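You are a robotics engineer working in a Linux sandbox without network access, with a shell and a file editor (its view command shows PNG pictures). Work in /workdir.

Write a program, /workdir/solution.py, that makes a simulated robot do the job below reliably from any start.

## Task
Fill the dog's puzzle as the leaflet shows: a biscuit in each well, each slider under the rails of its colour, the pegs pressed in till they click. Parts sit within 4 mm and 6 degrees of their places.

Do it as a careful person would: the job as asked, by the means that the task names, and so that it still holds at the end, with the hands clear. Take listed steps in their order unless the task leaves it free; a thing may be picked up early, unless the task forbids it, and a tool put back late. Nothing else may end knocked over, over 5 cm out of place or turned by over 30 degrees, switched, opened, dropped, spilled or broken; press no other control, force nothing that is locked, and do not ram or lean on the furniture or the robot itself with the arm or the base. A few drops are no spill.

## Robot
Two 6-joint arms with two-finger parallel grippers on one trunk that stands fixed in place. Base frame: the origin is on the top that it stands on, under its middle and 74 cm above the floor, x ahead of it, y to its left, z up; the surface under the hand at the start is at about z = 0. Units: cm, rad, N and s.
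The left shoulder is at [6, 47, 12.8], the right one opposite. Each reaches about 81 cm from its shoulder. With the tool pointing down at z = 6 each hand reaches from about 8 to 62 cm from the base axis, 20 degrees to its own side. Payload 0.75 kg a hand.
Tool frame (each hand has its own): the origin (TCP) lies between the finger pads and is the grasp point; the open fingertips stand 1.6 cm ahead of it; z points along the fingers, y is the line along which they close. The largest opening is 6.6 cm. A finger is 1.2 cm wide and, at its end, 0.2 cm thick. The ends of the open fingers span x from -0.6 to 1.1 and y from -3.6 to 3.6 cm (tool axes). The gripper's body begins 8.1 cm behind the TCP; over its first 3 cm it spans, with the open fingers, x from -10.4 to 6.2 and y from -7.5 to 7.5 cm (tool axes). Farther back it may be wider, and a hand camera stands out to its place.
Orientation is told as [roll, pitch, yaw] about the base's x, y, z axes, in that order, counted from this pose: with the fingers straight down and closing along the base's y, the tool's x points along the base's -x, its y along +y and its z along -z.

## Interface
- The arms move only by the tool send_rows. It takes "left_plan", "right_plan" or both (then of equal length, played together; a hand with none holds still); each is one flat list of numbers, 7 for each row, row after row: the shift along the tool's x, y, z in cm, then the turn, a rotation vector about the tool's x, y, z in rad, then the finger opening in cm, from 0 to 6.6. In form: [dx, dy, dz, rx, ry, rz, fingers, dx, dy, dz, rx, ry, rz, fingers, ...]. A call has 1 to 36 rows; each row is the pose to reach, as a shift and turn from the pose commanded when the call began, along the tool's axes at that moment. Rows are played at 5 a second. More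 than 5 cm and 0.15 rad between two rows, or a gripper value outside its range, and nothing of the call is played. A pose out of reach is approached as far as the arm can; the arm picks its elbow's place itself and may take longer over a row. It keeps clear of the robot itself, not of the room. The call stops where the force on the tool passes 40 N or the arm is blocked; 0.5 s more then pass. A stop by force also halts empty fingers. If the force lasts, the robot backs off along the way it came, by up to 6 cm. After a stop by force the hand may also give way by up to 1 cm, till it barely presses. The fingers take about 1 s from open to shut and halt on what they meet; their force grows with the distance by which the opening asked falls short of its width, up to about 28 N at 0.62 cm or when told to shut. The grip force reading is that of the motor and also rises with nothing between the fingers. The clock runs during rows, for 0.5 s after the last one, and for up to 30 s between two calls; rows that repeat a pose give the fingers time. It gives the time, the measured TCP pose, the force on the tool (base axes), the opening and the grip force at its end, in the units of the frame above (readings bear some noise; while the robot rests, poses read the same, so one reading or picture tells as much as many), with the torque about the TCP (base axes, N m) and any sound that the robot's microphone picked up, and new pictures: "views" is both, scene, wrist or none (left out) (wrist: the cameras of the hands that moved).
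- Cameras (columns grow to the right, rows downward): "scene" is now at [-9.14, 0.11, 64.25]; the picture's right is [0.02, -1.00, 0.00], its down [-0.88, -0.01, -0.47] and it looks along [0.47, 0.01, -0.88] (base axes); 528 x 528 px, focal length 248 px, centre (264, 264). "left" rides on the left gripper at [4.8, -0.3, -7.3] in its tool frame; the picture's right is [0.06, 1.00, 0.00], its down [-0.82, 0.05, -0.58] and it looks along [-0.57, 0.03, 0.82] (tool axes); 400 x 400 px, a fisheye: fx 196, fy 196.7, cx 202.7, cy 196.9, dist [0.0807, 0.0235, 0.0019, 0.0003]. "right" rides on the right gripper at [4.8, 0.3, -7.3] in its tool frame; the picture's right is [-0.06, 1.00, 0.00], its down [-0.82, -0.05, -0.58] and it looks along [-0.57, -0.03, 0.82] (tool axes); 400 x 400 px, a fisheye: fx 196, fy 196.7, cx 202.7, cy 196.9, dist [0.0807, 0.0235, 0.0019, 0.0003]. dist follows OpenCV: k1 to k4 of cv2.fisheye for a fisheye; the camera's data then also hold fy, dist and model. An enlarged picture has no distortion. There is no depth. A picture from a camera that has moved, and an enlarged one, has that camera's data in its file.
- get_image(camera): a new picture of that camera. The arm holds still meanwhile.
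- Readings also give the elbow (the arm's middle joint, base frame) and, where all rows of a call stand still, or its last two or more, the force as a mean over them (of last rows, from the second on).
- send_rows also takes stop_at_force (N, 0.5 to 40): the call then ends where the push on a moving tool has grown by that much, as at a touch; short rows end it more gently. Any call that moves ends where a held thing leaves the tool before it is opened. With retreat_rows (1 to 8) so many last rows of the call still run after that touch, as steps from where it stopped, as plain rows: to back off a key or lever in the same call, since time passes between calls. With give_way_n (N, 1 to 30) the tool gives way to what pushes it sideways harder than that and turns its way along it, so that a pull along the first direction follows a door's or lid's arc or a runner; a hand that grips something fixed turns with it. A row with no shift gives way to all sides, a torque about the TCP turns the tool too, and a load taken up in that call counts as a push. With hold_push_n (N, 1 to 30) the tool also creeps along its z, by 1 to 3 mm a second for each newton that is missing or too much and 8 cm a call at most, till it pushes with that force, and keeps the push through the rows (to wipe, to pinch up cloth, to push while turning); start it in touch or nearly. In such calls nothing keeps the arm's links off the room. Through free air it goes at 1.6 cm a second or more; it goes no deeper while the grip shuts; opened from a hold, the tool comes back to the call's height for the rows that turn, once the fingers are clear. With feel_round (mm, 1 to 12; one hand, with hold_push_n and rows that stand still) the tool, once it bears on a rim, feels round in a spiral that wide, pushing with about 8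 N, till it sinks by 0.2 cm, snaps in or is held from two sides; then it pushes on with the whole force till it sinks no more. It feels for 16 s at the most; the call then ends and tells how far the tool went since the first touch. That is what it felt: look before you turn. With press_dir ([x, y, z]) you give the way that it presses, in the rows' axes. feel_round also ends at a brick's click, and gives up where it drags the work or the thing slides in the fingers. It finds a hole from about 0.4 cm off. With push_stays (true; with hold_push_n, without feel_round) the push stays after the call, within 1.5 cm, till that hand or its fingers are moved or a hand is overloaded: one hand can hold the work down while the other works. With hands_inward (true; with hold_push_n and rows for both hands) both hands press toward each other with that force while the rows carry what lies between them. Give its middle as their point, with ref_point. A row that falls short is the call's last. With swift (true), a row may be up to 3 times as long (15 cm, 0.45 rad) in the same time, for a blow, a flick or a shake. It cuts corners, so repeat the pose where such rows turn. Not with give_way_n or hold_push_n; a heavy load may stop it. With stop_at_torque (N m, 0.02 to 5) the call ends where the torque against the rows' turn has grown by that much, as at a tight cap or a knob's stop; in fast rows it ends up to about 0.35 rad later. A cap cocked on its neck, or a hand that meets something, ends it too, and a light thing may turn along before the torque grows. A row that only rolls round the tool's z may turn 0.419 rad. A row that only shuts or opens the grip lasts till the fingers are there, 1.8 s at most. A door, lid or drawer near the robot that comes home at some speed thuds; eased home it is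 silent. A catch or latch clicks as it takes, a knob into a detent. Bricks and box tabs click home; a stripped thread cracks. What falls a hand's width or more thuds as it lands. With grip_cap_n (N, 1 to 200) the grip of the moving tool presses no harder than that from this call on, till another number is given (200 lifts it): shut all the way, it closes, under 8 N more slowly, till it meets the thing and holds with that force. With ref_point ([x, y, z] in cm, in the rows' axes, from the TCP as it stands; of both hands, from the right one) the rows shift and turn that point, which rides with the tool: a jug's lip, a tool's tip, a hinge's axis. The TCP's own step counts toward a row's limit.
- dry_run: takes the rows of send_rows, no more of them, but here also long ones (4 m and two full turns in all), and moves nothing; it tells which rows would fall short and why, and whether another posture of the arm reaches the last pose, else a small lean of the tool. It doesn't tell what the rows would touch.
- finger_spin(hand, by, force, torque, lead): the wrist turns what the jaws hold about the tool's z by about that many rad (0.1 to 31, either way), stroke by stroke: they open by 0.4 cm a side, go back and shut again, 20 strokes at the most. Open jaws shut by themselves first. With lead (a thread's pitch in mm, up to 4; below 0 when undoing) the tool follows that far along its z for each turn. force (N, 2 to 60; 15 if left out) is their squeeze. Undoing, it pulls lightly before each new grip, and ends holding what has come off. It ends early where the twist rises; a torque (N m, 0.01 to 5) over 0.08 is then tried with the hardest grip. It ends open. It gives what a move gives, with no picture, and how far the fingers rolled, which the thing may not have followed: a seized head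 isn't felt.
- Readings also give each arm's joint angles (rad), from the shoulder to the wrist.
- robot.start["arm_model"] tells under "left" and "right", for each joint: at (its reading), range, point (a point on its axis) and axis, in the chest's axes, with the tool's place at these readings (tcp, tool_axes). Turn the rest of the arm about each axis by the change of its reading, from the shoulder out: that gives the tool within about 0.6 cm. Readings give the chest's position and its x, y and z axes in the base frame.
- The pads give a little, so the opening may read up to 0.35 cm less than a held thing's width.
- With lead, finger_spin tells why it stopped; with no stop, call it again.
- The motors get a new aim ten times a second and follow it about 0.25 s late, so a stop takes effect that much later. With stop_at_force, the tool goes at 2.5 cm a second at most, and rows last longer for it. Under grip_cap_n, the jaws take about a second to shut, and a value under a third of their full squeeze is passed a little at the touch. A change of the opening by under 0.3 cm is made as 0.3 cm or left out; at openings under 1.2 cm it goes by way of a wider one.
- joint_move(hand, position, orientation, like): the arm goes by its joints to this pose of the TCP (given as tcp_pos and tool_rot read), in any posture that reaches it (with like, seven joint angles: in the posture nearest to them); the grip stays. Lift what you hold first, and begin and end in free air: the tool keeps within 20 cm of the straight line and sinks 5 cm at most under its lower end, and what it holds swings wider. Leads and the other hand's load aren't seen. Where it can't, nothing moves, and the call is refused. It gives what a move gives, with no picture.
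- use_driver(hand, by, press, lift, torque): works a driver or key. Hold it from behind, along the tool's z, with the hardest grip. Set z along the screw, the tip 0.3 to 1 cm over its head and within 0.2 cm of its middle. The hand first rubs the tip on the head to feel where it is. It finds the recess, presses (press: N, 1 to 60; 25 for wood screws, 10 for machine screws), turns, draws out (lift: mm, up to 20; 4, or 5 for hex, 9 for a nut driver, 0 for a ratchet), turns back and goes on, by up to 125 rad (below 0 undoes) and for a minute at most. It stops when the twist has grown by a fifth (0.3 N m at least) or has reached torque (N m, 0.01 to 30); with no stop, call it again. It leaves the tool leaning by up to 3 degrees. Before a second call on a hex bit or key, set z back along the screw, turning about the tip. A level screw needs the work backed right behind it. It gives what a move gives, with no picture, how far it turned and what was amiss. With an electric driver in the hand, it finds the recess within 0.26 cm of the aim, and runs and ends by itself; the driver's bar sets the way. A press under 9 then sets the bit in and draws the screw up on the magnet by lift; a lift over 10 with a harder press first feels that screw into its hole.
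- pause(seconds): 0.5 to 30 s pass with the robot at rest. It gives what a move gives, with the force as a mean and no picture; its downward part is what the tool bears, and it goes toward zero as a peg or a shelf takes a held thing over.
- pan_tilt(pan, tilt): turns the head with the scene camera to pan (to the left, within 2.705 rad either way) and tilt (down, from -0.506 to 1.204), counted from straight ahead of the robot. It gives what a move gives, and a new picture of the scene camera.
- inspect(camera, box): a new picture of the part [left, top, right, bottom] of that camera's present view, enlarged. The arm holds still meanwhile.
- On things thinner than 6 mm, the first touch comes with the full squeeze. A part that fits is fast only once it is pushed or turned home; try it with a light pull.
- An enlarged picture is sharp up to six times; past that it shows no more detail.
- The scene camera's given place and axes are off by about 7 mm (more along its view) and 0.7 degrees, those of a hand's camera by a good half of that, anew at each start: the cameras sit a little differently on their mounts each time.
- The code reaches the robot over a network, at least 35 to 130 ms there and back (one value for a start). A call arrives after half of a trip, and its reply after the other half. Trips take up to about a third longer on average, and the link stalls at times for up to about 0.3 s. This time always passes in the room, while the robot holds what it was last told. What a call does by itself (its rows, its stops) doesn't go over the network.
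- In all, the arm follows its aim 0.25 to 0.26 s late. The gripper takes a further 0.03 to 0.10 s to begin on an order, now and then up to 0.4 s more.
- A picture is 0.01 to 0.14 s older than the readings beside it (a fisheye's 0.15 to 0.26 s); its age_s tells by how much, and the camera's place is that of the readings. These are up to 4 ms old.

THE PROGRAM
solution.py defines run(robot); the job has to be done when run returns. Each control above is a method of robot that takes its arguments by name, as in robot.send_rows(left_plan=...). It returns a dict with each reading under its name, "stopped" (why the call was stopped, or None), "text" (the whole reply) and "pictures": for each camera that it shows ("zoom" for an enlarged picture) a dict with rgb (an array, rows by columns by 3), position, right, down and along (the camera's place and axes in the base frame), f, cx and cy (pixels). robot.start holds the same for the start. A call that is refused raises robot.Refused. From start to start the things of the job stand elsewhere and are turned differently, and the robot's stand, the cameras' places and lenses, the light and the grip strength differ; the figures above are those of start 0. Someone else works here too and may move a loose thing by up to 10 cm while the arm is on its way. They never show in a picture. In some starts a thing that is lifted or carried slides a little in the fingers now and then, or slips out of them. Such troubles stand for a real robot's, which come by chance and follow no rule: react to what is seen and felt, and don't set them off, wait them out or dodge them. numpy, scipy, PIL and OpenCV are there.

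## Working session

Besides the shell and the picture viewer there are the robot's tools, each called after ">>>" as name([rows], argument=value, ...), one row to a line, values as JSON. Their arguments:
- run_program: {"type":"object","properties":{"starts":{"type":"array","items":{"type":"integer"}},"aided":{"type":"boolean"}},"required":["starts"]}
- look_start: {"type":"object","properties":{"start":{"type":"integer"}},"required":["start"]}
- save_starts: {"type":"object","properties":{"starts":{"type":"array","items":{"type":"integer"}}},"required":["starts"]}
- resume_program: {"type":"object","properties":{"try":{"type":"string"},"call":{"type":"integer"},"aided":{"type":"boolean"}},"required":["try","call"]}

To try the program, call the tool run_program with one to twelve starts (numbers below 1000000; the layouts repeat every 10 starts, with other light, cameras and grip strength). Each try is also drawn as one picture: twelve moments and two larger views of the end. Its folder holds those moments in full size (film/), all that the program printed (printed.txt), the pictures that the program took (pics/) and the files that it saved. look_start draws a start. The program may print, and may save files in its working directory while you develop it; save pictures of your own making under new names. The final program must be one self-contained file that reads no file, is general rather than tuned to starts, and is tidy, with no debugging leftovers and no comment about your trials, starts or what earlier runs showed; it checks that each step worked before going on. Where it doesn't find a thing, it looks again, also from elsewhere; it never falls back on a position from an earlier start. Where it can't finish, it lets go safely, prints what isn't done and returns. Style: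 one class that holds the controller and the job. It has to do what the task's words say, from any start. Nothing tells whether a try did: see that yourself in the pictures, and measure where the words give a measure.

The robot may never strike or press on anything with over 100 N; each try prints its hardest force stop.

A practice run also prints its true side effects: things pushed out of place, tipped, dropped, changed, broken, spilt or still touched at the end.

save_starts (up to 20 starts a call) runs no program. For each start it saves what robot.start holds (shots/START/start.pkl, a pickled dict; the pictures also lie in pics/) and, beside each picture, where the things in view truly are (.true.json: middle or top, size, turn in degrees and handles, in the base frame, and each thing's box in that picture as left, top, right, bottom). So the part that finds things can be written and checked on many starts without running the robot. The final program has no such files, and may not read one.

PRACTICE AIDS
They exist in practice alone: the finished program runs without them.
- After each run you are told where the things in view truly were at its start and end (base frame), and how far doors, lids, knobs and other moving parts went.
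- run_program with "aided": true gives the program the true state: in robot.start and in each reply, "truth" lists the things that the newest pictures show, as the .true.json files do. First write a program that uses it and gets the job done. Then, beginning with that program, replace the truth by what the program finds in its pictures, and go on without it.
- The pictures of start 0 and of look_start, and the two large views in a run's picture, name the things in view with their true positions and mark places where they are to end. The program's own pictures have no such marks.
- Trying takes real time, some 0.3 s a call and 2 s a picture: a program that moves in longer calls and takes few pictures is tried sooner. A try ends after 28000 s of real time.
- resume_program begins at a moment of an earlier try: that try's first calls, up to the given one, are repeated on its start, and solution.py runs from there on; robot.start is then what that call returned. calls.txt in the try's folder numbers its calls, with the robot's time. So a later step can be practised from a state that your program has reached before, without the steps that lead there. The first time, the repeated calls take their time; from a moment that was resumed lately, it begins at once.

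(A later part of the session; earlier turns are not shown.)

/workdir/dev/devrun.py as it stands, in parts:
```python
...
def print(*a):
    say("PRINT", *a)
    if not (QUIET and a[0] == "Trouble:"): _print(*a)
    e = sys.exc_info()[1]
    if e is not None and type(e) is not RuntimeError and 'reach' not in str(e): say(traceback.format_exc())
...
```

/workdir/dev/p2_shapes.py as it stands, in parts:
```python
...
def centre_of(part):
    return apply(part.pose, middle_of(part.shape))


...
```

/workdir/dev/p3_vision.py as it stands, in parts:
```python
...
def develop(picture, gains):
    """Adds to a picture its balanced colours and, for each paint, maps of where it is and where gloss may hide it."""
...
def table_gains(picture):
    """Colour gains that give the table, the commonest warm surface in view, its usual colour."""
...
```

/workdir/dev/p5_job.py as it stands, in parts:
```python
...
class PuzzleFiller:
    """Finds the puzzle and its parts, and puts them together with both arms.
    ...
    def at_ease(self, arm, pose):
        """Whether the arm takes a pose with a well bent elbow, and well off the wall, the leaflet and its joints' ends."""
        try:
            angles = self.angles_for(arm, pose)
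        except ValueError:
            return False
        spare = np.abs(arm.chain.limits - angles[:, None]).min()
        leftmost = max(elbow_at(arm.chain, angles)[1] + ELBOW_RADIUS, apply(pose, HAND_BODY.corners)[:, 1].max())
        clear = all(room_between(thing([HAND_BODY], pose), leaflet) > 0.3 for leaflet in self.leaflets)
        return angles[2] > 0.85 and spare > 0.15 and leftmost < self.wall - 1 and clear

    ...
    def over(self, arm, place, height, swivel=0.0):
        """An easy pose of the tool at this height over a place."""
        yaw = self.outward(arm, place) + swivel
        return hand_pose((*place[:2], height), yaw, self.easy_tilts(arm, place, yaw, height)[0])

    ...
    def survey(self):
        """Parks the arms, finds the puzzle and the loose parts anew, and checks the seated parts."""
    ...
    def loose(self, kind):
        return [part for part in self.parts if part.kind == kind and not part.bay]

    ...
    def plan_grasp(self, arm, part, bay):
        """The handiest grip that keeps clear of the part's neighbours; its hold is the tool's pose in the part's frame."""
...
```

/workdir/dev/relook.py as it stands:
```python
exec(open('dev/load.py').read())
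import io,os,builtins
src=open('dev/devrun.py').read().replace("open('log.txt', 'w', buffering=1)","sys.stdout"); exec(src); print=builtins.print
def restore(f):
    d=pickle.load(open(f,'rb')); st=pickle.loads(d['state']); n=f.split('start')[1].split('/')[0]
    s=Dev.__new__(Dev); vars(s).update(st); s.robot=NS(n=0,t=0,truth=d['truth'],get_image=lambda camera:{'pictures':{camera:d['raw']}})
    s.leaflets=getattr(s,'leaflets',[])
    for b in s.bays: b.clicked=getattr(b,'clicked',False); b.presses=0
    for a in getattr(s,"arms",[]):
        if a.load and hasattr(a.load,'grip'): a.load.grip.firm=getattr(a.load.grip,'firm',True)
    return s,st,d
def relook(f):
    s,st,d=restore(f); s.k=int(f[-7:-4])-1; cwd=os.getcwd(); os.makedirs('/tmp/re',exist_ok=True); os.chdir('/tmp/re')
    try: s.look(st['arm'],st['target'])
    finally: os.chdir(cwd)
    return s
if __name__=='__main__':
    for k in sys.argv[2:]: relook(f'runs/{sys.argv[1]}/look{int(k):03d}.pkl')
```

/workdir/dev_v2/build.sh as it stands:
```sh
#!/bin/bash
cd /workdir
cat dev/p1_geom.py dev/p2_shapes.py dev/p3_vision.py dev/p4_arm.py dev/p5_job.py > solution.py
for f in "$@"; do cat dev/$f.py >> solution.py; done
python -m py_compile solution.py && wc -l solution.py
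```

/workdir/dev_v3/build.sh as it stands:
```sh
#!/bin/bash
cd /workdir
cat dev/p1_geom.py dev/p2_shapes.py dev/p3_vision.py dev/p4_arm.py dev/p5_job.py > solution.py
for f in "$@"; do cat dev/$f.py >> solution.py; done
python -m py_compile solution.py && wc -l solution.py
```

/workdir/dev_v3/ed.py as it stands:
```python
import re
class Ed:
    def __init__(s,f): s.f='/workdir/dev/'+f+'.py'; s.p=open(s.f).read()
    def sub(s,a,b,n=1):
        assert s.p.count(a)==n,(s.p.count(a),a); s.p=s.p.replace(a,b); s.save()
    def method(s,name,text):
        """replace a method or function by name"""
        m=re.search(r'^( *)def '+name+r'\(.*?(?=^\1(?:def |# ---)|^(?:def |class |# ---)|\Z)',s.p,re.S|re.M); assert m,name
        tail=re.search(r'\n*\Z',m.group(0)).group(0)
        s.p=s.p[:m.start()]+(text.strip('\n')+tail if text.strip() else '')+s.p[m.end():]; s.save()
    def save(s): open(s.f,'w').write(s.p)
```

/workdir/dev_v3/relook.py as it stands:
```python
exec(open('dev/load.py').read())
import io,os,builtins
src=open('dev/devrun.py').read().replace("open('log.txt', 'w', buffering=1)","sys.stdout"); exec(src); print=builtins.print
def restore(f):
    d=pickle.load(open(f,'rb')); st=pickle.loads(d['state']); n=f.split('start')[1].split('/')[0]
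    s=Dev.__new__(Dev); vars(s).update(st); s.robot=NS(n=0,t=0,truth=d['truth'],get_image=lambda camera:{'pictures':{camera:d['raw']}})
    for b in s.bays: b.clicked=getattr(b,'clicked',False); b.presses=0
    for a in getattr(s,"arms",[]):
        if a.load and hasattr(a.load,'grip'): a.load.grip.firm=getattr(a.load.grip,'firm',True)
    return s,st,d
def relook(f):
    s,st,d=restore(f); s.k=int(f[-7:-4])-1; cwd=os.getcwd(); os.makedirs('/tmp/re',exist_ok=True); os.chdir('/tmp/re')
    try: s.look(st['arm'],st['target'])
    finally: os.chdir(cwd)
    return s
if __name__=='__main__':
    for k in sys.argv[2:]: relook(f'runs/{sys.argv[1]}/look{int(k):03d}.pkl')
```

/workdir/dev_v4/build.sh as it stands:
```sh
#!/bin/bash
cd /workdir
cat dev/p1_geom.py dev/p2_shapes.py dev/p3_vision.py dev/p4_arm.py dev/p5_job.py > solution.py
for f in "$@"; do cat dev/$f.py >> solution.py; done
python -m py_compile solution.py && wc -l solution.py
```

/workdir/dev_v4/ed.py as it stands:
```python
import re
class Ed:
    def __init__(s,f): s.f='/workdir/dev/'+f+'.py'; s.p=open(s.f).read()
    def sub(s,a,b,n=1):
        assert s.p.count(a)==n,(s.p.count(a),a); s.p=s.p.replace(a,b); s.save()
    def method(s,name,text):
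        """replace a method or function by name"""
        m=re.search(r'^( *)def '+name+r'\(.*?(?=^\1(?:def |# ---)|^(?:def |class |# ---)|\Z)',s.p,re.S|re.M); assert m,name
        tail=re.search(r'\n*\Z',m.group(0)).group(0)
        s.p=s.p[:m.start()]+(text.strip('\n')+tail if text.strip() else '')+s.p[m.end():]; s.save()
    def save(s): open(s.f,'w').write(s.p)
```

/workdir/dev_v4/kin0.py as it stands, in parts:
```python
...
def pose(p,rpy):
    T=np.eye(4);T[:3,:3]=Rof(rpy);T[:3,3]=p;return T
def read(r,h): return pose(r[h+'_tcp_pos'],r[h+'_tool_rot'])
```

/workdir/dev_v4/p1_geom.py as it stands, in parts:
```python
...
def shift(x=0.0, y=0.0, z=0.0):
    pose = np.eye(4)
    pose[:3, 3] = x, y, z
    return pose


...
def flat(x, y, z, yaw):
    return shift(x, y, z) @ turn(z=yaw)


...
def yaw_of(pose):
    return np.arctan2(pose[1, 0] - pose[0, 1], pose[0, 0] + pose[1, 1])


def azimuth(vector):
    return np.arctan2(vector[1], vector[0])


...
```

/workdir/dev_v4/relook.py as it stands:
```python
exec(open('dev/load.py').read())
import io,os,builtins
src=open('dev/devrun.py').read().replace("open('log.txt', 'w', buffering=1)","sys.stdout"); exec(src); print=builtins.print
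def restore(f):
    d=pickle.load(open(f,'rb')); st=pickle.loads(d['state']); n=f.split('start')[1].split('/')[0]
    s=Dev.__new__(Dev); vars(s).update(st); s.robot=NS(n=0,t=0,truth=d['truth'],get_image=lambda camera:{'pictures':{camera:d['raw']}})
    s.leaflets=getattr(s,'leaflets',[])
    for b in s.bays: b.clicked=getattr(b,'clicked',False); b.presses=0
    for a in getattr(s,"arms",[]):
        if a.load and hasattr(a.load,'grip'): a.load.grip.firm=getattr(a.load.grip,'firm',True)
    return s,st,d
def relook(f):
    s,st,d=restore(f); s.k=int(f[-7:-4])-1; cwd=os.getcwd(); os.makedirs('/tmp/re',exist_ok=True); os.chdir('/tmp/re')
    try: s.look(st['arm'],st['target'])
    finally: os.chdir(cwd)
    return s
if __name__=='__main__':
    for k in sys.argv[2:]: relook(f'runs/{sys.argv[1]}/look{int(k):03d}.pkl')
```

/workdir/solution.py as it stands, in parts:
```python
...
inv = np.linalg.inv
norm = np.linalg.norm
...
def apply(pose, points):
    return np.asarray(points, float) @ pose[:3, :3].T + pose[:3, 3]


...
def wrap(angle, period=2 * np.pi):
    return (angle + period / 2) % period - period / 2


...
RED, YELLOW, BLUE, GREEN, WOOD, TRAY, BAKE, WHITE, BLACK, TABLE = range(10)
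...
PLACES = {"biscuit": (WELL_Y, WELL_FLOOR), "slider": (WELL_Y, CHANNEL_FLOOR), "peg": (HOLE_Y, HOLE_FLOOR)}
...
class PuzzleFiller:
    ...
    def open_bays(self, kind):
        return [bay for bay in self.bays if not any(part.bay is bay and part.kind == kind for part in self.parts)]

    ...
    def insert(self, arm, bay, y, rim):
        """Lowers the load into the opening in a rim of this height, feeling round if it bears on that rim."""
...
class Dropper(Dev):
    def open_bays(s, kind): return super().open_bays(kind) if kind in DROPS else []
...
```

```bash
cd /workdir && cat > /tmp/x.py <<'EOF'
exec(open('dev/relook.py').read().split("if __name__")[0])
for run in sorted(glob.glob('runs/02[35]*')):
    fs=sorted(glob.glob(run+'/view*.pkl'))
    if not fs: continue
    s,st,d=restore(fs[-1]); t=[t for t in d['truth'] if 'leaflet' in t['name']]
    tl=flat(*t[0]['centre'][:2],0,np.radians(t[0]['yaw']+90))@shift(x=-9.65) if t else None
    print(run[5:],[(l.pose[:2,3],round(np.degrees(yaw_of(l.pose)))) for l in s.leaflets], (tl[:2,3],round(np.degrees(yaw_of(tl)))) if t else '')
s,st,d=restore('runs/025_start53/view001.pkl')
print([ {k:v for k,v in t.items() if k in('size','centre','yaw','foot_top_z')} for t in d['truth'] if 'leaflet' in t['name']])
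EOF
python /tmp/x.py | sed 's/array//g'
```

```text
023_start32 [(([ 44., -40.]), 3)] (([ 43.16, -39.54]), 2)
023_start38 [(([ 43., -38.]), 7)] (([ 42.2 , -38.91]), 6)
023_start40 [(([ 39.5, -40. ]), 1)] (([ 39.75, -39.07]), 1)
023_start41 [(([ 41., -40.]), -3)] (([ 41.46, -39.09]), -3)
023_start42 [(([ 44., -40.]), 3)] (([ 43.16, -39.54]), 2)
023_start43 [(([ 36., -38.]), -1)] (([ 35.55, -37.5 ]), 0)
023_start44 [(([ 43., -40.]), -7)] (([ 43.32, -37.92]), -7)
023_start45 [(([ 46.5, -40. ]), 3)] (([ 45.76, -39.61]), 3)
023_start46 [(([ 47., -40.]), 1)] (([ 46.16, -39.84]), 2)
023_start48 [(([ 42.5, -40. ]), 5)] (([ 42.2 , -38.91]), 6)
023_start49 [(([ 44.5, -42. ]), -3)] (([ 43.76, -42.09]), -3)
025_start0 [(([ 40., -40.]), 1)] (([ 39.75, -39.07]), 1)
025_start2 [(([ 43.5, -40. ]), 3)] (([ 43.16, -39.54]), 2)
025_start21 [(([ 42., -40.]), -3)] (([ 41.46, -39.09]), -3)
025_start25 [(([ 46., -40.]), 3)] (([ 45.76, -39.61]), 3)
025_start4 [(([ 44.5, -38. ]), -7)] (([ 43.32, -37.92]), -7)
025_start53 [(([ 36., -38.]), -1)] (([ 35.55, -37.5 ]), 0)
025_start7 [(([ 42., -40.]), -3)] (([ 41.76, -39.09]), -3)
025_start8 [(([ 44., -40.]), 5)] (([ 42.2 , -38.91]), 6)
[{'centre': [45.2, -37.5, 13.3], 'size': [42.0, 19.3, 26.5], 'yaw': -90.0, 'foot_top_z': [0.0, 26.5]}]
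```

```bash
cd /workdir && cat > /tmp/x.py <<'EOF'
exec(open('dev/relook.py').read().split("if __name__")[0])
for run in ['023_start43','025_start53','023_start40','023_start48','023_start41','023_start49']:
    fs=sorted(glob.glob('runs/'+run+'/view*.pkl'))
    s,st,d=restore(fs[0]); p=develop(d['raw'],table_gains(d['raw'])); s.park=lambda arm:None; s.overview=lambda a:p; s.clears_body=lambda *a:True
    PuzzleFiller.survey(s); arm=s.arms[1]; out=''
    for q in s.loose('peg'):
        g=PuzzleFiller.plan_grasp(s,arm,q,s.bays[0]); t=q.pose@g.hold; o=s.over(arm,centre_of(q),10)
        out+=f" | {q.pose[:2,3].round()} over {np.degrees(np.arccos(-o[2,2])):.0f} grasp {np.degrees(np.arccos(min(1,-t[2,2]))):.0f} yaw {np.degrees(azimuth(-t[:3,0])):.0f} {'' if g.direct else 'IND'}"
    print(run,out)
EOF
python /tmp/x.py; sed -i 's/leaflet) > 0.3 for leaflet/leaflet) > 1.2 for leaflet/' dev/p5_job.py; echo; python /tmp/x.py
```

```text
023_start43  | [ 24. -23.] over 0 grasp 5 yaw 54  | [ 24. -31.] over 0 grasp 5 yaw 42  | [ 30. -23.] over 0 grasp 5 yaw 73  | [ 30. -31.] over 5 grasp 5 yaw 62 
025_start53  | [ 23. -32.] over 0 grasp 5 yaw 41  | [ 23. -24.] over 0 grasp 5 yaw 53  | [ 30. -24.] over 0 grasp 5 yaw 73  | [ 30. -32.] over 5 grasp 5 yaw 61 
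023_start40  | [ 27. -32.] over 0 grasp 10 yaw 37  | [ 27. -24.] over 0 grasp 10 yaw 48  | [ 33. -32.] over 0 grasp 10 yaw 29  | [ 34. -24.] over 5 grasp 10 yaw 40 
023_start48  | [ 27. -24.] over 0 grasp 10 yaw 48  | [ 27. -32.] over 0 grasp 10 yaw 36  | [ 33. -24.] over 0 grasp 10 yaw 41  | [ 33. -32.] over 0 grasp 10 yaw 29 
023_start41  | [ 26. -23.] over 0 grasp 15 yaw 50  | [ 26. -31.] over 0 grasp 15 yaw 39  | [ 33. -23.] over 0 grasp 15 yaw 42  | [ 33. -31.] over 0 grasp 15 yaw 31 
023_start49  | [ 28. -29.] over 0 grasp 0 yaw 40  | [ 34. -29.] over 0 grasp 0 yaw 33  | [ 28. -37.] over 0 grasp 0 yaw 25  | [ 35. -37.] over 0 grasp 0 yaw 20 

023_start43  | [ 24. -23.] over 0 grasp 5 yaw 54  | [ 24. -31.] over 0 grasp 5 yaw 42  | [ 30. -23.] over 10 grasp 5 yaw 73  | [ 30. -31.] over 10 grasp 5 yaw 91 
025_start53  | [ 23. -32.] over 0 grasp 5 yaw 41  | [ 23. -24.] over 0 grasp 5 yaw 53  | [ 30. -24.] over 5 grasp 5 yaw 73  | [ 30. -32.] over 10 grasp 5 yaw 4 
023_start40  | [ 27. -32.] over 0 grasp 10 yaw 37  | [ 27. -24.] over 0 grasp 10 yaw 48  | [ 33. -32.] over 5 grasp 10 yaw 29  | [ 34. -24.] over 10 grasp 10 yaw 68 
023_start48  | [ 27. -24.] over 0 grasp 10 yaw 48  | [ 27. -32.] over 0 grasp 10 yaw 36  | [ 33. -24.] over 0 grasp 10 yaw 41  | [ 33. -32.] over 0 grasp 10 yaw 29 
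023_start41  | [ 26. -23.] over 0 grasp 15 yaw 50  | [ 26. -31.] over 0 grasp 15 yaw 39  | [ 33. -23.] over 0 grasp 15 yaw 42  | [ 33. -31.] over 0 grasp 15 yaw 31 
023_start49  | [ 28. -29.] over 0 grasp 0 yaw 40  | [ 34. -29.] over 0 grasp 0 yaw 33  | [ 28. -37.] over 0 grasp 0 yaw 25  | [ 35. -37.] over 0 grasp 0 yaw 20 
```

```bash
cd /workdir && cat > /tmp/e.py <<'EOF'
import sys; sys.path.insert(0,'/workdir/dev')
from ed import Ed
e=Ed('p5_job')
e.sub('''        self.last_look = picture, found, [self.board, *parts], riders
''','')
e.sub("A step that goes wrong raises RuntimeError; the job then","A step that goes wrong raises an error; the job then")
e.sub('''        for kind in PLACES:
            print(f"Not done: {len(self.open_bays(kind))} of the {kind}s.")
''','''        undone = [f"{len(self.open_bays(kind))} of the {kind}s" for kind in PLACES if self.open_bays(kind)]
        print("Not done:", ", ".join(undone) or "the last check")
''')
e=Ed('p2_shapes')
e.sub('COLOURS = {RED: "red", YELLOW: "yellow", BLUE: "blue", GREEN: "green"}','COLOURS = (RED, YELLOW, BLUE, GREEN)')
e=Ed('devrun')
e.sub('''class Spy:''','''_fit = fit; LAST = {}
def fit(picture, camera, camera_slack, things, slacks, riders=(), *a, **k):
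    found = _fit(picture, camera, camera_slack, things, slacks, riders, *a, **k)
    if np.any(camera_slack): LAST['look'] = picture, found, list(things), list(riders)
    return found
class Spy:''')
e.sub("picture, found, near, riders = s.last_look;","picture, found, near, riders = s.last_look = LAST['look'];")
EOF
python /tmp/e.py; dev/build.sh; python - <<'EOF'
import ast,re,collections
src=open('/workdir/solution.py').read(); t=ast.parse(src)
names=[n.name for n in ast.walk(t) if isinstance(n,ast.FunctionDef)]+[x.id for n in t.body if isinstance(n,ast.Assign) for y in n.targets for x in ast.walk(y) if isinstance(x,ast.Name)]
print('unused',[n for n in names if len(re.findall(r'\b'+n+r'\b',src))<2])
attrs=collections.Counter((n.attr,type(n.ctx).__name__) for n in ast.walk(t) if isinstance(n,ast.Attribute))
kw={k.arg for n in ast.walk(t) if isinstance(n,ast.Call) and getattr(n.func,'id','') in('SimpleNamespace','thing','dict') for k in n.keywords}
print('never read',[a for a in {a for a,c in attrs if c=='Store'}|kw if a and not attrs[(a,'Load')]])
print('longest line',max(map(len,src.split('\n'))), sum(len(l)>125 for l in src.split('\n')))
EOF
python -m pyflakes solution.py 2>&1 | head
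cat > /tmp/x.py <<'EOF'
exec(open('dev/relook.py').read().split("if __name__")[0])
R=[]
for run in sorted(glob.glob('runs/02[13]*')):
    last={}
    for f in sorted(glob.glob(run+'/look*.pkl')+glob.glob(run+'/view*.pkl'),key=lambda f:f[-7:]):
        T=pickle.load(open(f,'rb'))['truth'] or []; bd=[t for t in T if 'dog' in t['name']]
        if not bd: continue
        B=flat(*bd[0]['centre'][:2],0,np.radians(bd[0]['yaw']+90))
        for t in T:
            if t['name'].startswith('bone') and t['centre'][2]<1.45:
                p=apply(inv(B),t['centre'])
                if abs(p[0])<6 and abs(p[1])<7: last[tuple(np.sign(p[:2]))]=(norm(np.abs(p[:2])-[4,3.6]),abs(np.degrees(wrap(np.radians(t['yaw']-bd[0]['yaw']),np.pi))),run[5:])
    R+=last.values()
print(len(R),'offset',np.percentile([r[0] for r in R],[50,90,100]),'yaw',np.percentile([r[1] for r in R],[50,90,100]),max(R))
EOF
python /tmp/x.py
```

```text
1514 solution.py
unused ['__init__']
never read ['rgb', 'glossy', 'maps', 'colours']
longest line 136 13
python3.13: No module named pyflakes
89 offset [0.1  0.19 0.45] yaw [0. 1. 2.] (np.float64(0.4496445053055347), np.float64(0.0), '021_start32')
```

```bash
cd /workdir && cat > dev/xbis.py <<'EOF'
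exec(open('dev/relook.py').read().split("if __name__")[0])
R=[]
for run in sorted(sum((glob.glob('runs/'+a) for a in sys.argv[1:]),[])):
    hist={}
    for f in sorted(glob.glob(run+'/look*.pkl')+glob.glob(run+'/view*.pkl'),key=lambda f:f[-7:]):
        T=pickle.load(open(f,'rb'))['truth'] or []; bd=[t for t in T if 'dog' in t['name']]
        if not bd: continue
        B=flat(*bd[0]['centre'][:2],0,np.radians(bd[0]['yaw']+90))
        for t in T:
            if t['name'].startswith('bone') and t['centre'][2]<1.45:
                p=apply(inv(B),t['centre'])
                if abs(p[0])<6 and abs(p[1])<7: hist.setdefault(tuple(np.sign(p[:2])),[]).append((f[-7:-4],(np.abs(p[:2])-[4,3.6]).round(2)))
    R+=[(round(norm(h[-1][1]),2),run[5:],h[0],h[len(h)//2],h[-1]) for h in hist.values()]
for r in sorted(R,key=lambda r:-r[0])[:7]: print(str(r).replace('array','').replace('np.float64',''))
EOF
python dev/xbis.py '02[135]*'; awk 'length>125{print FILENAME": "FNR": "length}' dev/p[1-5]_[gsvaj]*.py | grep -v old
```

```text
((0.45), '021_start32', ('013', ([ 0.17, -0.32])), ('054', ([ 0.17, -0.32])), ('095', ([ 0.22, -0.39])))
((0.28), '021_start37', ('008', ([ 0.1, -0.2])), ('044', ([ 0.1, -0.1])), ('080', ([ 0.2, -0.2])))
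((0.27), '021_start34', ('013', ([0.05, 0.26])), ('048', ([0.05, 0.26])), ('082', ([-0.05,  0.27])))
((0.27), '021_start43', ('019', ([-0.02, -0.06])), ('061', ([-0.02, -0.06])), ('103', ([ 0.14, -0.23])))
((0.24), '021_start39', ('008', ([-0.03, -0.11])), ('044', ([-0.03, -0.11])), ('080', ([ 0.02, -0.24])))
((0.24), '025_start4', ('021', ([ 0.02, -0.24])), ('074', ([ 0.02, -0.24])), ('127', ([ 0.02, -0.24])))
((0.23), '021_start32', ('040', ([0.13, 0.15])), ('068', ([-0.02,  0.11])), ('095', ([0.06, 0.22])))
dev/p5_job.py: 37: 126
dev/p5_job.py: 106: 127
dev/p5_job.py: 322: 130
dev/p5_job.py: 417: 129
dev/p5_job.py: 538: 126
dev/p5_job.py: 541: 126
dev/p5_job.py: 603: 127
dev/p5_job.py: 617: 132
dev/p5_job.py: 619: 126
dev/p5_job.py: 634: 129
dev/p5_job.py: 643: 129
dev/p5_job.py: 719: 136
dev/p5_job.py: 720: 131
```

```bash
cd /workdir && mkdir -p dev_v5 && cp dev/p[1-5]*.py dev/devrun.py dev_v5/ && dev/build.sh devrun
```

```text
1626 solution.py
```

>>> run_program(starts=[100,101,102,103,104,105,106,107,108,109,1213,1319])

```text
start 100: the program ran to its end; ended at 492 s after 343 calls; force stops 0; side effects: none; picture: runs/027_start100/film.png
truly, at the start (base frame, cm): dog puzzle board middle [20.5, -0.9, 1.7], turned -84.0 degrees; bone biscuit middle [19.9, -19.9, 1.6], turned 1.0 degrees; red slider middle [20.0, 21.9, 2.4], turned -90.0 degrees; bone biscuit middle [19.6, -24.8, 1.6], turned -9.0 degrees; yellow slider middle [20.0, 31.5, 2.4], turned -90.0 degrees; bone biscuit middle [19.2, -29.7, 1.6], turned 1.0 degrees; blue slider middle [29.0, 21.9, 2.4], turned -90.0 degrees; bone biscuit middle [18.9, -34.6, 1.6], turned -9.0 degrees; green slider middle [29.0, 31.5, 2.4], turned -90.0 degrees; locking peg middle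 [27.4, -23.7, 3.5], turned -94.0 degrees; locking peg middle [26.9, -31.7, 3.5], turned -94.0 degrees; locking peg middle [33.9, -24.2, 3.5], turned -94.0 degrees; locking peg middle [33.4, -32.2, 3.5], turned -94.0 degrees; biscuit board middle [26.2, -27.7, 1.1], turned -94.0 degrees; leaflet middle [49.4, -38.9, 13.3], turned -89.0 degrees; slider board middle [24.5, 26.7, 0.5], turned -90.0 degrees
truly, at the end (base frame, cm): dog puzzle board middle [20.5, -0.2, 1.7], turned -83.0 degrees; red slider middle [24.0, 3.9, 3.9], turned -83.0 degrees; yellow slider middle [24.8, -3.3, 3.9], turned -83.0 degrees; blue slider middle [16.1, 2.9, 3.9], turned -83.0 degrees; green slider middle [16.9, -4.2, 3.9], turned -83.0 degrees; locking peg middle [23.5, 7.9, 3.3], turned -44.0 degrees; locking peg middle [25.3, -7.4, 3.3], turned -32.0 degrees; locking peg middle [15.6, 7.0, 3.3], turned -94.0 degrees; locking peg middle [17.4, -8.4, 3.3], turned -83.0 degrees; leaflet middle [49.4, -38.9, 13.3], turned -89.0 degrees; biscuit board middle [26.2, -27.7, 1.1], turned -94.0 degrees; slider board middle [24.5, 26.7, 0.5], turned -90.0 degrees
The puzzle is filled.

start 101: the program ran to its end; ended at 517 s after 364 calls; force stops 0; side effects: none; picture: runs/027_start101/film.png
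truly, at the start (base frame, cm): dog puzzle board middle [20.7, 0.8, 1.7], turned -85.0 degrees; bone biscuit middle [19.1, -19.6, 1.6], turned 5.0 degrees; red slider middle [20.0, 21.9, 2.4], turned -90.0 degrees; bone biscuit middle [19.1, -24.5, 1.6], turned -5.0 degrees; yellow slider middle [20.0, 31.5, 2.4], turned -90.0 degrees; bone biscuit middle [19.1, -29.4, 1.6], turned 5.0 degrees; blue slider middle [29.0, 21.9, 2.4], turned -90.0 degrees; bone biscuit middle [19.2, -34.3, 1.6], turned -5.0 degrees; green slider middle [29.0, 31.5, 2.4], turned -90.0 degrees; locking peg middle [26.9, -22.9, 3.5], turned -90.0 degrees; locking peg middle [27.0, -30.9, 3.5], turned -90.0 degrees; locking peg middle [33.4, -22.8, 3.5], turned -90.0 degrees; locking peg middle [33.5, -30.8, 3.5], turned -90.0 degrees; leaflet middle [51.1, -39.6, 13.3], turned -93.0 degrees; biscuit board middle [25.9, -26.9, 1.1], turned -90.0 degrees; slider board middle [24.5, 26.7, 0.5], turned -90.0 degrees
truly, at the end (base frame, cm): dog puzzle board middle [20.6, 1.2, 1.7], turned -85.0 degrees; red slider middle [24.2, 5.1, 3.9], turned -85.0 degrees; yellow slider middle [24.9, -2.0, 3.9], turned -85.0 degrees; blue slider middle [16.2, 4.4, 3.9], turned -85.0 degrees; green slider middle [16.9, -2.7, 3.9], turned -85.0 degrees; locking peg middle [23.8, 9.3, 3.3], turned -48.0 degrees; locking peg middle [25.2, -6.1, 3.3], turned -31.0 degrees; locking peg middle [15.9, 8.6, 3.3], turned -32.0 degrees; locking peg middle [17.3, -6.8, 3.4], turned -24.0 degrees; leaflet middle [51.1, -39.6, 13.3], turned -93.0 degrees; biscuit board middle [25.9, -26.9, 1.1], turned -90.0 degrees; slider board middle [24.5, 26.7, 0.5], turned -90.0 degrees
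The puzzle is filled.

start 102: the program ran to its end; ended at 620 s after 439 calls; force stops 0; side effects: none; picture: runs/027_start102/film.png
truly, at the start (base frame, cm): dog puzzle board middle [25.5, 0.5, 1.7], turned -96.0 degrees; bone biscuit middle [20.1, -19.9, 1.6], turned -2.0 degrees; red slider middle [20.0, 21.9, 2.4], turned -90.0 degrees; bone biscuit middle [19.5, -24.7, 1.6], turned -12.0 degrees; yellow slider middle [20.0, 31.5, 2.4], turned -90.0 degrees; bone biscuit middle [19.0, -29.6, 1.6], turned -2.0 degrees; blue slider middle [29.0, 21.9, 2.4], turned -90.0 degrees; bone biscuit middle [18.4, -34.5, 1.6], turned -12.0 degrees; green slider middle [29.0, 31.5, 2.4], turned -90.0 degrees; locking peg middle [27.5, -24.0, 3.5], turned -97.0 degrees; locking peg middle [26.5, -32.0, 3.5], turned -97.0 degrees; locking peg middle [33.9, -24.8, 3.5], turned -97.0 degrees; locking peg middle [33.0, -32.7, 3.5], turned -97.0 degrees; biscuit board middle [26.0, -27.9, 1.1], turned -97.0 degrees; leaflet middle [52.8, -39.2, 13.3], turned -88.0 degrees; slider board middle [24.5, 26.7, 0.5], turned -90.0 degrees
truly, at the end (base frame, cm): dog puzzle board middle [25.4, 0.5, 1.7], turned -95.0 degrees; red slider middle [29.7, 3.7, 3.9], turned -95.0 degrees; yellow slider middle [29.1, -3.5, 3.9], turned -95.0 degrees; blue slider middle [21.8, 4.5, 3.9], turned -95.0 degrees; green slider middle [21.1, -2.7, 3.9], turned -95.0 degrees; locking peg middle [30.1, 7.8, 3.3], turned -62.0 degrees; locking peg middle [28.6, -7.6, 3.3], turned -46.0 degrees; locking peg middle [22.1, 8.5, 3.3], turned -51.0 degrees; locking peg middle [20.7, -6.9, 3.3], turned -39.0 degrees; biscuit board middle [25.9, -27.9, 1.1], turned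 -97.0 degrees; leaflet middle [52.8, -39.2, 13.3], turned -88.0 degrees; slider board middle [24.5, 26.7, 0.5], turned -90.0 degrees
The puzzle is filled.

start 103: the program ran to its end; ended at 516 s after 428 calls; force stops 0; side effects: none; picture: runs/027_start103/film.png
truly, at the start (base frame, cm): dog puzzle board middle [15.8, -1.0, 1.7], turned -88.0 degrees; bone biscuit middle [15.6, -20.2, 1.6], turned 5.0 degrees; red slider middle [15.0, 21.9, 2.4], turned -90.0 degrees; bone biscuit middle [15.6, -25.1, 1.6], turned -5.0 degrees; yellow slider middle [15.0, 31.5, 2.4], turned -90.0 degrees; bone biscuit middle [15.6, -30.0, 1.6], turned 5.0 degrees; blue slider middle [24.0, 21.9, 2.4], turned -90.0 degrees; bone biscuit middle [15.7, -34.9, 1.6], turned -5.0 degrees; green slider middle [24.0, 31.5, 2.4], turned -90.0 degrees; locking peg middle [23.4, -23.4, 3.5], turned -90.0 degrees; locking peg middle [23.4, -31.4, 3.5], turned -90.0 degrees; locking peg middle [29.9, -23.4, 3.5], turned -90.0 degrees; locking peg middle [29.9, -31.4, 3.5], turned -90.0 degrees; leaflet middle [45.2, -37.5, 13.3], turned -90.0 degrees; biscuit board middle [22.4, -27.4, 1.1], turned -90.0 degrees; slider board middle [19.5, 26.7, 0.5], turned -90.0 degrees
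truly, at the end (base frame, cm): dog puzzle board middle [15.8, -0.7, 1.7], turned -88.0 degrees; red slider middle [19.7, 3.0, 3.9], turned -88.0 degrees; yellow slider middle [19.9, -4.2, 3.9], turned 92.0 degrees; blue slider middle [11.7, 2.7, 3.9], turned -88.0 degrees; green slider middle [12.0, -4.5, 3.9], turned -88.0 degrees; locking peg middle [19.5, 7.1, 3.3], turned -53.0 degrees; locking peg middle [20.0, -8.3, 3.3], turned -41.0 degrees; locking peg middle [11.6, 6.8, 3.3], turned -73.0 degrees; locking peg middle [12.1, -8.6, 3.3], turned -90.0 degrees; leaflet middle [45.2, -37.5, 13.3], turned -90.0 degrees; biscuit board middle [22.4, -27.5, 1.1], turned -90.0 degrees; slider board middle [19.5, 26.7, 0.5], turned -90.0 degrees
The puzzle is filled.

start 104: the program ran to its end; ended at 511 s after 355 calls; force stops 0; side effects: none; picture: runs/027_start104/film.png
truly, at the start (base frame, cm): dog puzzle board middle [25.3, -0.1, 1.7], turned -95.0 degrees; bone biscuit middle [21.3, -20.1, 1.6], turned -1.0 degrees; red slider middle [20.0, 21.9, 2.4], turned -90.0 degrees; bone biscuit middle [20.7, -25.0, 1.6], turned -11.0 degrees; yellow slider middle [20.0, 31.5, 2.4], turned -90.0 degrees; bone biscuit middle [20.2, -29.9, 1.6], turned -1.0 degrees; blue slider middle [29.0, 21.9, 2.4], turned -90.0 degrees; bone biscuit middle [19.7, -34.7, 1.6], turned -11.0 degrees; green slider middle [29.0, 31.5, 2.4], turned -90.0 degrees; locking peg middle [28.7, -24.2, 3.5], turned -96.0 degrees; locking peg middle [27.8, -32.2, 3.5], turned -96.0 degrees; locking peg middle [35.1, -24.9, 3.5], turned -96.0 degrees; locking peg middle [34.3, -32.9, 3.5], turned -96.0 degrees; biscuit board middle [27.2, -28.1, 1.1], turned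 -96.0 degrees; slider board middle [24.5, 26.7, 0.5], turned -90.0 degrees; leaflet middle [52.9, -39.1, 13.3], turned -97.0 degrees
truly, at the end (base frame, cm): dog puzzle board middle [25.2, 0.5, 1.7], turned -95.0 degrees; red slider middle [29.6, 3.8, 3.9], turned -95.0 degrees; yellow slider middle [28.8, -3.4, 3.9], turned -95.0 degrees; blue slider middle [21.6, 4.5, 3.9], turned -95.0 degrees; green slider middle [20.9, -2.7, 3.9], turned -95.0 degrees; locking peg middle [29.9, 7.9, 3.3], turned -56.0 degrees; locking peg middle [28.5, -7.5, 3.3], turned -40.0 degrees; locking peg middle [21.9, 8.6, 3.3], turned -46.0 degrees; locking peg middle [20.5, -6.8, 3.3], turned -38.0 degrees; biscuit board middle [27.3, -28.1, 1.1], turned -96.0 degrees; leaflet middle [52.9, -39.1, 13.3], turned -97.0 degrees; slider board middle [24.5, 26.7, 0.5], turned -90.0 degrees
The puzzle is filled.

start 105: the program ran to its end; ended at 502 s after 355 calls; force stops 0; side effects: none; picture: runs/027_start105/film.png
truly, at the start (base frame, cm): dog puzzle board middle [20.0, 0.3, 1.7], turned -88.0 degrees; bone biscuit middle [21.0, -20.2, 1.6], turned 0.0 degrees; red slider middle [18.4, 23.1, 2.4], turned -97.0 degrees; bone biscuit middle [20.6, -25.1, 1.6], turned -10.0 degrees; yellow slider middle [19.6, 32.6, 2.4], turned -97.0 degrees; bone biscuit middle [20.2, -30.0, 1.6], turned 0.0 degrees; blue slider middle [27.3, 22.0, 2.4], turned -97.0 degrees; bone biscuit middle [19.8, -34.9, 1.6], turned -10.0 degrees; green slider middle [28.5, 31.5, 2.4], turned -97.0 degrees; locking peg middle [28.5, -24.2, 3.5], turned -95.0 degrees; locking peg middle [27.9, -32.1, 3.5], turned -95.0 degrees; locking peg middle [35.0, -24.7,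 3.5], turned -95.0 degrees; locking peg middle [34.3, -32.7, 3.5], turned -95.0 degrees; leaflet middle [55.4, -39.1, 13.3], turned -87.0 degrees; biscuit board middle [27.2, -28.1, 1.1], turned -95.0 degrees; slider board middle [23.5, 27.3, 0.5], turned -97.0 degrees
truly, at the end (base frame, cm): dog puzzle board middle [19.8, 1.0, 1.7], turned -89.0 degrees; red slider middle [23.7, 4.7, 3.9], turned -89.0 degrees; yellow slider middle [23.9, -2.5, 3.9], turned -89.0 degrees; blue slider middle [15.8, 4.5, 3.9], turned -89.0 degrees; green slider middle [16.0, -2.7, 3.9], turned -89.0 degrees; locking peg middle [23.6, 8.8, 3.3], turned -51.0 degrees; locking peg middle [24.0, -6.6, 3.3], turned -37.0 degrees; locking peg middle [15.6, 8.6, 3.3], turned -36.0 degrees; locking peg middle [16.0, -6.8, 3.3], turned -30.0 degrees; biscuit board middle [27.2, -28.1, 1.1], turned -95.0 degrees; slider board middle [23.5, 27.3, 0.5], turned -97.0 degrees; leaflet middle [55.4, -39.1, 13.3], turned -87.0 degrees
The puzzle is filled.

start 106: the program ran to its end; ended at 495 s after 340 calls; force stops 0; side effects: none; picture: runs/027_start106/film.png
truly, at the start (base frame, cm): dog puzzle board middle [20.2, -0.2, 1.7], turned -81.0 degrees; bone biscuit middle [20.9, -20.0, 1.6], turned -3.0 degrees; red slider middle [20.0, 21.9, 2.4], turned -90.0 degrees; bone biscuit middle [20.3, -24.9, 1.6], turned -13.0 degrees; yellow slider middle [20.0, 31.5, 2.4], turned -90.0 degrees; bone biscuit middle [19.6, -29.7, 1.6], turned -3.0 degrees; blue slider middle [29.0, 21.9, 2.4], turned -90.0 degrees; bone biscuit middle [18.9, -34.6, 1.6], turned -13.0 degrees; green slider middle [29.0, 31.5, 2.4], turned -90.0 degrees; locking peg middle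 [28.2, -24.4, 3.5], turned -98.0 degrees; locking peg middle [27.1, -32.3, 3.5], turned -98.0 degrees; locking peg middle [34.7, -25.2, 3.5], turned -98.0 degrees; locking peg middle [33.6, -33.2, 3.5], turned -98.0 degrees; biscuit board middle [26.7, -28.2, 1.1], turned -98.0 degrees; slider board middle [24.5, 26.7, 0.5], turned -90.0 degrees; leaflet middle [55.8, -39.5, 13.3], turned -88.0 degrees
truly, at the end (base frame, cm): dog puzzle board middle [20.2, 0.0, 1.7], turned -81.0 degrees; red slider middle [23.6, 4.2, 3.9], turned -81.0 degrees; yellow slider middle [24.7, -3.0, 3.9], turned -81.0 degrees; blue slider middle [15.7, 2.9, 3.9], turned -81.0 degrees; green slider middle [16.8, -4.2, 3.9], turned -81.0 degrees; locking peg middle [22.9, 8.2, 3.3], turned -44.0 degrees; locking peg middle [25.4, -7.0, 3.4], turned -33.0 degrees; locking peg middle [15.0, 7.0, 3.3], turned -35.0 degrees; locking peg middle [17.5, -8.3, 3.3], turned -25.0 degrees; biscuit board middle [26.7, -28.2, 1.1], turned -98.0 degrees; slider board middle [24.5, 26.7, 0.5], turned -90.0 degrees; leaflet middle [55.8, -39.5, 13.3], turned -88.0 degrees
The puzzle is filled.

start 107: the program ran to its end; ended at 569 s after 385 calls; force stops 0; side effects: none; picture: runs/027_start107/film.png
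truly, at the start (base frame, cm): dog puzzle board middle [25.2, 1.7, 1.7], turned -90.0 degrees; bone biscuit middle [20.7, -18.9, 1.6], turned 0.0 degrees; red slider middle [20.0, 21.9, 2.4], turned -90.0 degrees; bone biscuit middle [20.3, -23.7, 1.6], turned -10.0 degrees; yellow slider middle [20.0, 31.5, 2.4], turned -90.0 degrees; bone biscuit middle [19.8, -28.6, 1.6], turned 0.0 degrees; blue slider middle [29.0, 21.9, 2.4], turned -90.0 degrees; bone biscuit middle [19.4, -33.5, 1.6], turned -10.0 degrees; green slider middle [29.0, 31.5, 2.4], turned -90.0 degrees; locking peg middle [28.2, -22.8, 3.5], turned -95.0 degrees; locking peg middle [27.4, -30.8, 3.5], turned -95.0 degrees; locking peg middle [34.6, -23.4, 3.5], turned -95.0 degrees; locking peg middle [33.9, -31.4, 3.5], turned -95.0 degrees; slider board middle [24.5, 26.7, 0.5], turned -90.0 degrees; biscuit board middle [26.8, -26.7, 1.1], turned -95.0 degrees; leaflet middle [51.4, -39.6, 13.3], turned -93.0 degrees
truly, at the end (base frame, cm): dog puzzle board middle [25.1, 1.9, 1.7], turned -90.0 degrees; red slider middle [29.0, 5.5, 3.9], turned -90.0 degrees; yellow slider middle [29.1, -1.7, 3.9], turned -90.0 degrees; blue slider middle [21.1, 5.5, 3.9], turned -90.0 degrees; green slider middle [21.0, -1.7, 3.9], turned -90.0 degrees; locking peg middle [29.1, 9.6, 3.3], turned -55.0 degrees; locking peg middle [29.0, -5.8, 3.3], turned -42.0 degrees; locking peg middle [21.1, 9.6, 3.3], turned -34.0 degrees; locking peg middle [21.1, -5.8, 3.3], turned -62.0 degrees; leaflet middle [51.4, -39.6, 13.3], turned -93.0 degrees; biscuit board middle [26.7, -26.8, 1.1], turned -95.0 degrees; slider board middle [24.5, 26.7, 0.5], turned -90.0 degrees
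The puzzle is filled.

start 108: the program ran to its end; ended at 496 s after 339 calls; force stops 0; side effects: none; picture: runs/027_start108/film.png
truly, at the start (base frame, cm): dog puzzle board middle [21.5, 0.3, 1.7], turned -96.0 degrees; bone biscuit middle [18.5, -20.5, 1.6], turned 8.0 degrees; red slider middle [19.1, 22.9, 2.4], turned -94.0 degrees; bone biscuit middle [18.7, -25.4, 1.6], turned -2.0 degrees; yellow slider middle [19.8, 32.4, 2.4], turned -94.0 degrees; bone biscuit middle [18.9, -30.3, 1.6], turned 8.0 degrees; blue slider middle [28.1, 22.2, 2.4], turned -94.0 degrees; bone biscuit middle [19.1, -35.2, 1.6], turned -2.0 degrees; green slider middle [28.8, 31.8, 2.4], turned -94.0 degrees; locking peg middle [26.4, -23.4, 3.5], turned -87.0 degrees; locking peg middle [26.8, -31.4, 3.5], turned -87.0 degrees; locking peg middle [32.9, -23.2, 3.5], turned -87.0 degrees; locking peg middle [33.3, -31.1, 3.5], turned -87.0 degrees; leaflet middle [51.8, -37.9, 13.3], turned -84.0 degrees; biscuit board middle [25.6, -27.5, 1.1], turned -87.0 degrees; slider board middle [23.9, 27.3, 0.5], turned -94.0 degrees
truly, at the end (base frame, cm): dog puzzle board middle [21.3, 0.7, 1.7], turned -96.0 degrees; red slider middle [25.7, 3.9, 3.9], turned -96.0 degrees; yellow slider middle [24.9, -3.3, 3.9], turned -96.0 degrees; blue slider middle [17.8, 4.7, 3.9], turned -96.0 degrees; green slider middle [17.0, -2.5, 3.9], turned -96.0 degrees; locking peg middle [26.1, 8.0, 3.3], turned -53.0 degrees; locking peg middle [24.5, -7.4, 3.3], turned -41.0 degrees; locking peg middle [18.1, 8.7, 3.3], turned -45.0 degrees; locking peg middle [16.6, -6.6, 3.3], turned -64.0 degrees; leaflet middle [51.8, -37.9, 13.3], turned -84.0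 degrees; biscuit board middle [25.5, -27.5, 1.1], turned -87.0 degrees; slider board middle [23.9, 27.3, 0.5], turned -94.0 degrees
The puzzle is filled.

start 109: the program ran to its end; ended at 531 s after 366 calls; force stops 0; side effects: none; picture: runs/027_start109/film.png
truly, at the start (base frame, cm): dog puzzle board middle [22.7, -5.4, 1.7], turned -94.0 degrees; bone biscuit middle [19.9, -24.9, 1.6], turned 5.0 degrees; red slider middle [20.0, 16.9, 2.4], turned -90.0 degrees; bone biscuit middle [19.9, -29.8, 1.6], turned -5.0 degrees; yellow slider middle [20.0, 26.5, 2.4], turned -90.0 degrees; bone biscuit middle [19.9, -34.7, 1.6], turned 5.0 degrees; blue slider middle [29.0, 16.9, 2.4], turned -90.0 degrees; bone biscuit middle [19.9, -39.6, 1.6], turned -5.0 degrees; green slider middle [29.0, 26.5, 2.4], turned -90.0 degrees; locking peg middle [27.7, -28.2, 3.5], turned -90.0 degrees; locking peg middle [27.7, -36.2, 3.5], turned -90.0 degrees; locking peg middle [34.2, -28.2, 3.5], turned -90.0 degrees; locking peg middle [34.2, -36.2, 3.5], turned -90.0 degrees; biscuit board middle [26.7, -32.2, 1.1], turned -90.0 degrees; leaflet middle [53.4, -42.6, 13.3], turned -93.0 degrees; slider board middle [24.5, 21.7, 0.5], turned -90.0 degrees
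truly, at the end (base frame, cm): dog puzzle board middle [15.1, -6.4, 1.7], turned -94.0 degrees; red slider middle [19.3, -3.1, 3.9], turned -94.0 degrees; yellow slider middle [18.8, -10.3, 3.9], turned 85.0 degrees; blue slider middle [11.4, -2.5, 3.9], turned -94.0 degrees; green slider middle [10.9, -9.7, 3.9], turned -94.0 degrees; locking peg middle [19.7, 1.0, 3.3], turned -43.0 degrees; locking peg middle [18.4, -14.4, 3.3], turned -31.0 degrees; locking peg middle [11.7, 1.6, 3.3], turned -39.0 degrees; locking peg middle [10.5, -13.8, 3.3], turned -25.0 degrees; biscuit board middle [26.7, -32.2, 1.1], turned -90.0 degrees; leaflet middle [53.4, -42.6, 13.3], turned -93.0 degrees; slider board middle [24.5, 21.7, 0.5], turned -90.0 degrees
The puzzle is filled.

start 1213: the program ran to its end; ended at 592 s after 458 calls; force stops 0; side effects: none; picture: runs/027_start1213/film.png
truly, at the start (base frame, cm): dog puzzle board middle [15.8, -1.0, 1.7], turned -88.0 degrees; bone biscuit middle [15.6, -20.2, 1.6], turned 5.0 degrees; red slider middle [15.0, 21.9, 2.4], turned -90.0 degrees; bone biscuit middle [15.6, -25.1, 1.6], turned -5.0 degrees; yellow slider middle [15.0, 31.5, 2.4], turned -90.0 degrees; bone biscuit middle [15.6, -30.0, 1.6], turned 5.0 degrees; blue slider middle [24.0, 21.9, 2.4], turned -90.0 degrees; bone biscuit middle [15.7, -34.9, 1.6], turned -5.0 degrees; green slider middle [24.0, 31.5, 2.4], turned -90.0 degrees; locking peg middle [23.4, -23.4, 3.5], turned -90.0 degrees; locking peg middle [23.4, -31.4, 3.5], turned -90.0 degrees; locking peg middle [29.9, -23.4, 3.5], turned -90.0 degrees; locking peg middle [29.9, -31.4, 3.5], turned -90.0 degrees; leaflet middle [45.2, -37.5, 13.3], turned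 -90.0 degrees; biscuit board middle [22.4, -27.4, 1.1], turned -90.0 degrees; slider board middle [19.5, 26.7, 0.5], turned -90.0 degrees
truly, at the end (base frame, cm): dog puzzle board middle [21.9, -1.5, 1.7], turned -87.0 degrees; red slider middle [25.7, 2.3, 3.9], turned -87.0 degrees; yellow slider middle [26.0, -4.9, 3.9], turned -87.0 degrees; blue slider middle [17.8, 1.9, 3.9], turned -87.0 degrees; green slider middle [18.1, -5.3, 3.9], turned -87.0 degrees; locking peg middle [25.5, 6.4, 3.3], turned -51.0 degrees; locking peg middle [26.2, -9.0, 3.3], turned -38.0 degrees; locking peg middle [17.5, 6.0, 3.3], turned -69.0 degrees; locking peg middle [18.3, -9.4, 3.3], turned -86.0 degrees; leaflet middle [45.2, -37.5, 13.3], turned -90.0 degrees; biscuit board middle [22.4, -27.4, 1.1], turned -90.0 degrees; slider board middle [19.5, 26.7, 0.5], turned -90.0 degrees
The puzzle is filled.

start 1319: the program ran to its end; ended at 503 s after 349 calls; force stops 0; side effects: none; picture: runs/027_start1319/film.png
truly, at the start (base frame, cm): dog puzzle board middle [22.7, -5.4, 1.7], turned -94.0 degrees; bone biscuit middle [19.9, -24.9, 1.6], turned 5.0 degrees; red slider middle [20.0, 16.9, 2.4], turned -90.0 degrees; bone biscuit middle [19.9, -29.8, 1.6], turned -5.0 degrees; yellow slider middle [20.0, 26.5, 2.4], turned -90.0 degrees; bone biscuit middle [19.9, -34.7, 1.6], turned 5.0 degrees; blue slider middle [29.0, 16.9, 2.4], turned -90.0 degrees; bone biscuit middle [19.9, -39.6, 1.6], turned -5.0 degrees; green slider middle [29.0, 26.5, 2.4], turned -90.0 degrees; locking peg middle [27.7, -28.2, 3.5], turned -90.0 degrees; locking peg middle [27.7, -36.2, 3.5], turned -90.0 degrees; locking peg middle [34.2,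 -28.2, 3.5], turned -90.0 degrees; locking peg middle [34.2, -36.2, 3.5], turned -90.0 degrees; leaflet middle [53.4, -42.6, 13.3], turned -93.0 degrees; slider board middle [24.5, 21.7, 0.5], turned -90.0 degrees; biscuit board middle [26.7, -32.2, 1.1], turned -90.0 degrees
truly, at the end (base frame, cm): dog puzzle board middle [22.6, -4.8, 1.7], turned -95.0 degrees; red slider middle [26.8, -1.5, 3.9], turned -95.0 degrees; yellow slider middle [26.3, -8.7, 3.9], turned 85.0 degrees; blue slider middle [18.9, -0.9, 3.9], turned -95.0 degrees; green slider middle [18.3, -8.1, 3.9], turned -95.0 degrees; locking peg middle [27.2, 2.5, 3.3], turned -41.0 degrees; locking peg middle [25.9, -12.8, 3.3], turned -18.0 degrees; locking peg middle [19.2, 3.2, 3.3], turned -37.0 degrees; locking peg middle [18.0, -12.2, 3.3], turned -22.0 degrees; biscuit board middle [26.7, -32.2, 1.1], turned -90.0 degrees; leaflet middle [53.4, -42.6, 13.3], turned -93.0 degrees; slider board middle [24.5, 21.7, 0.5], turned -90.0 degrees
The puzzle is filled.
```

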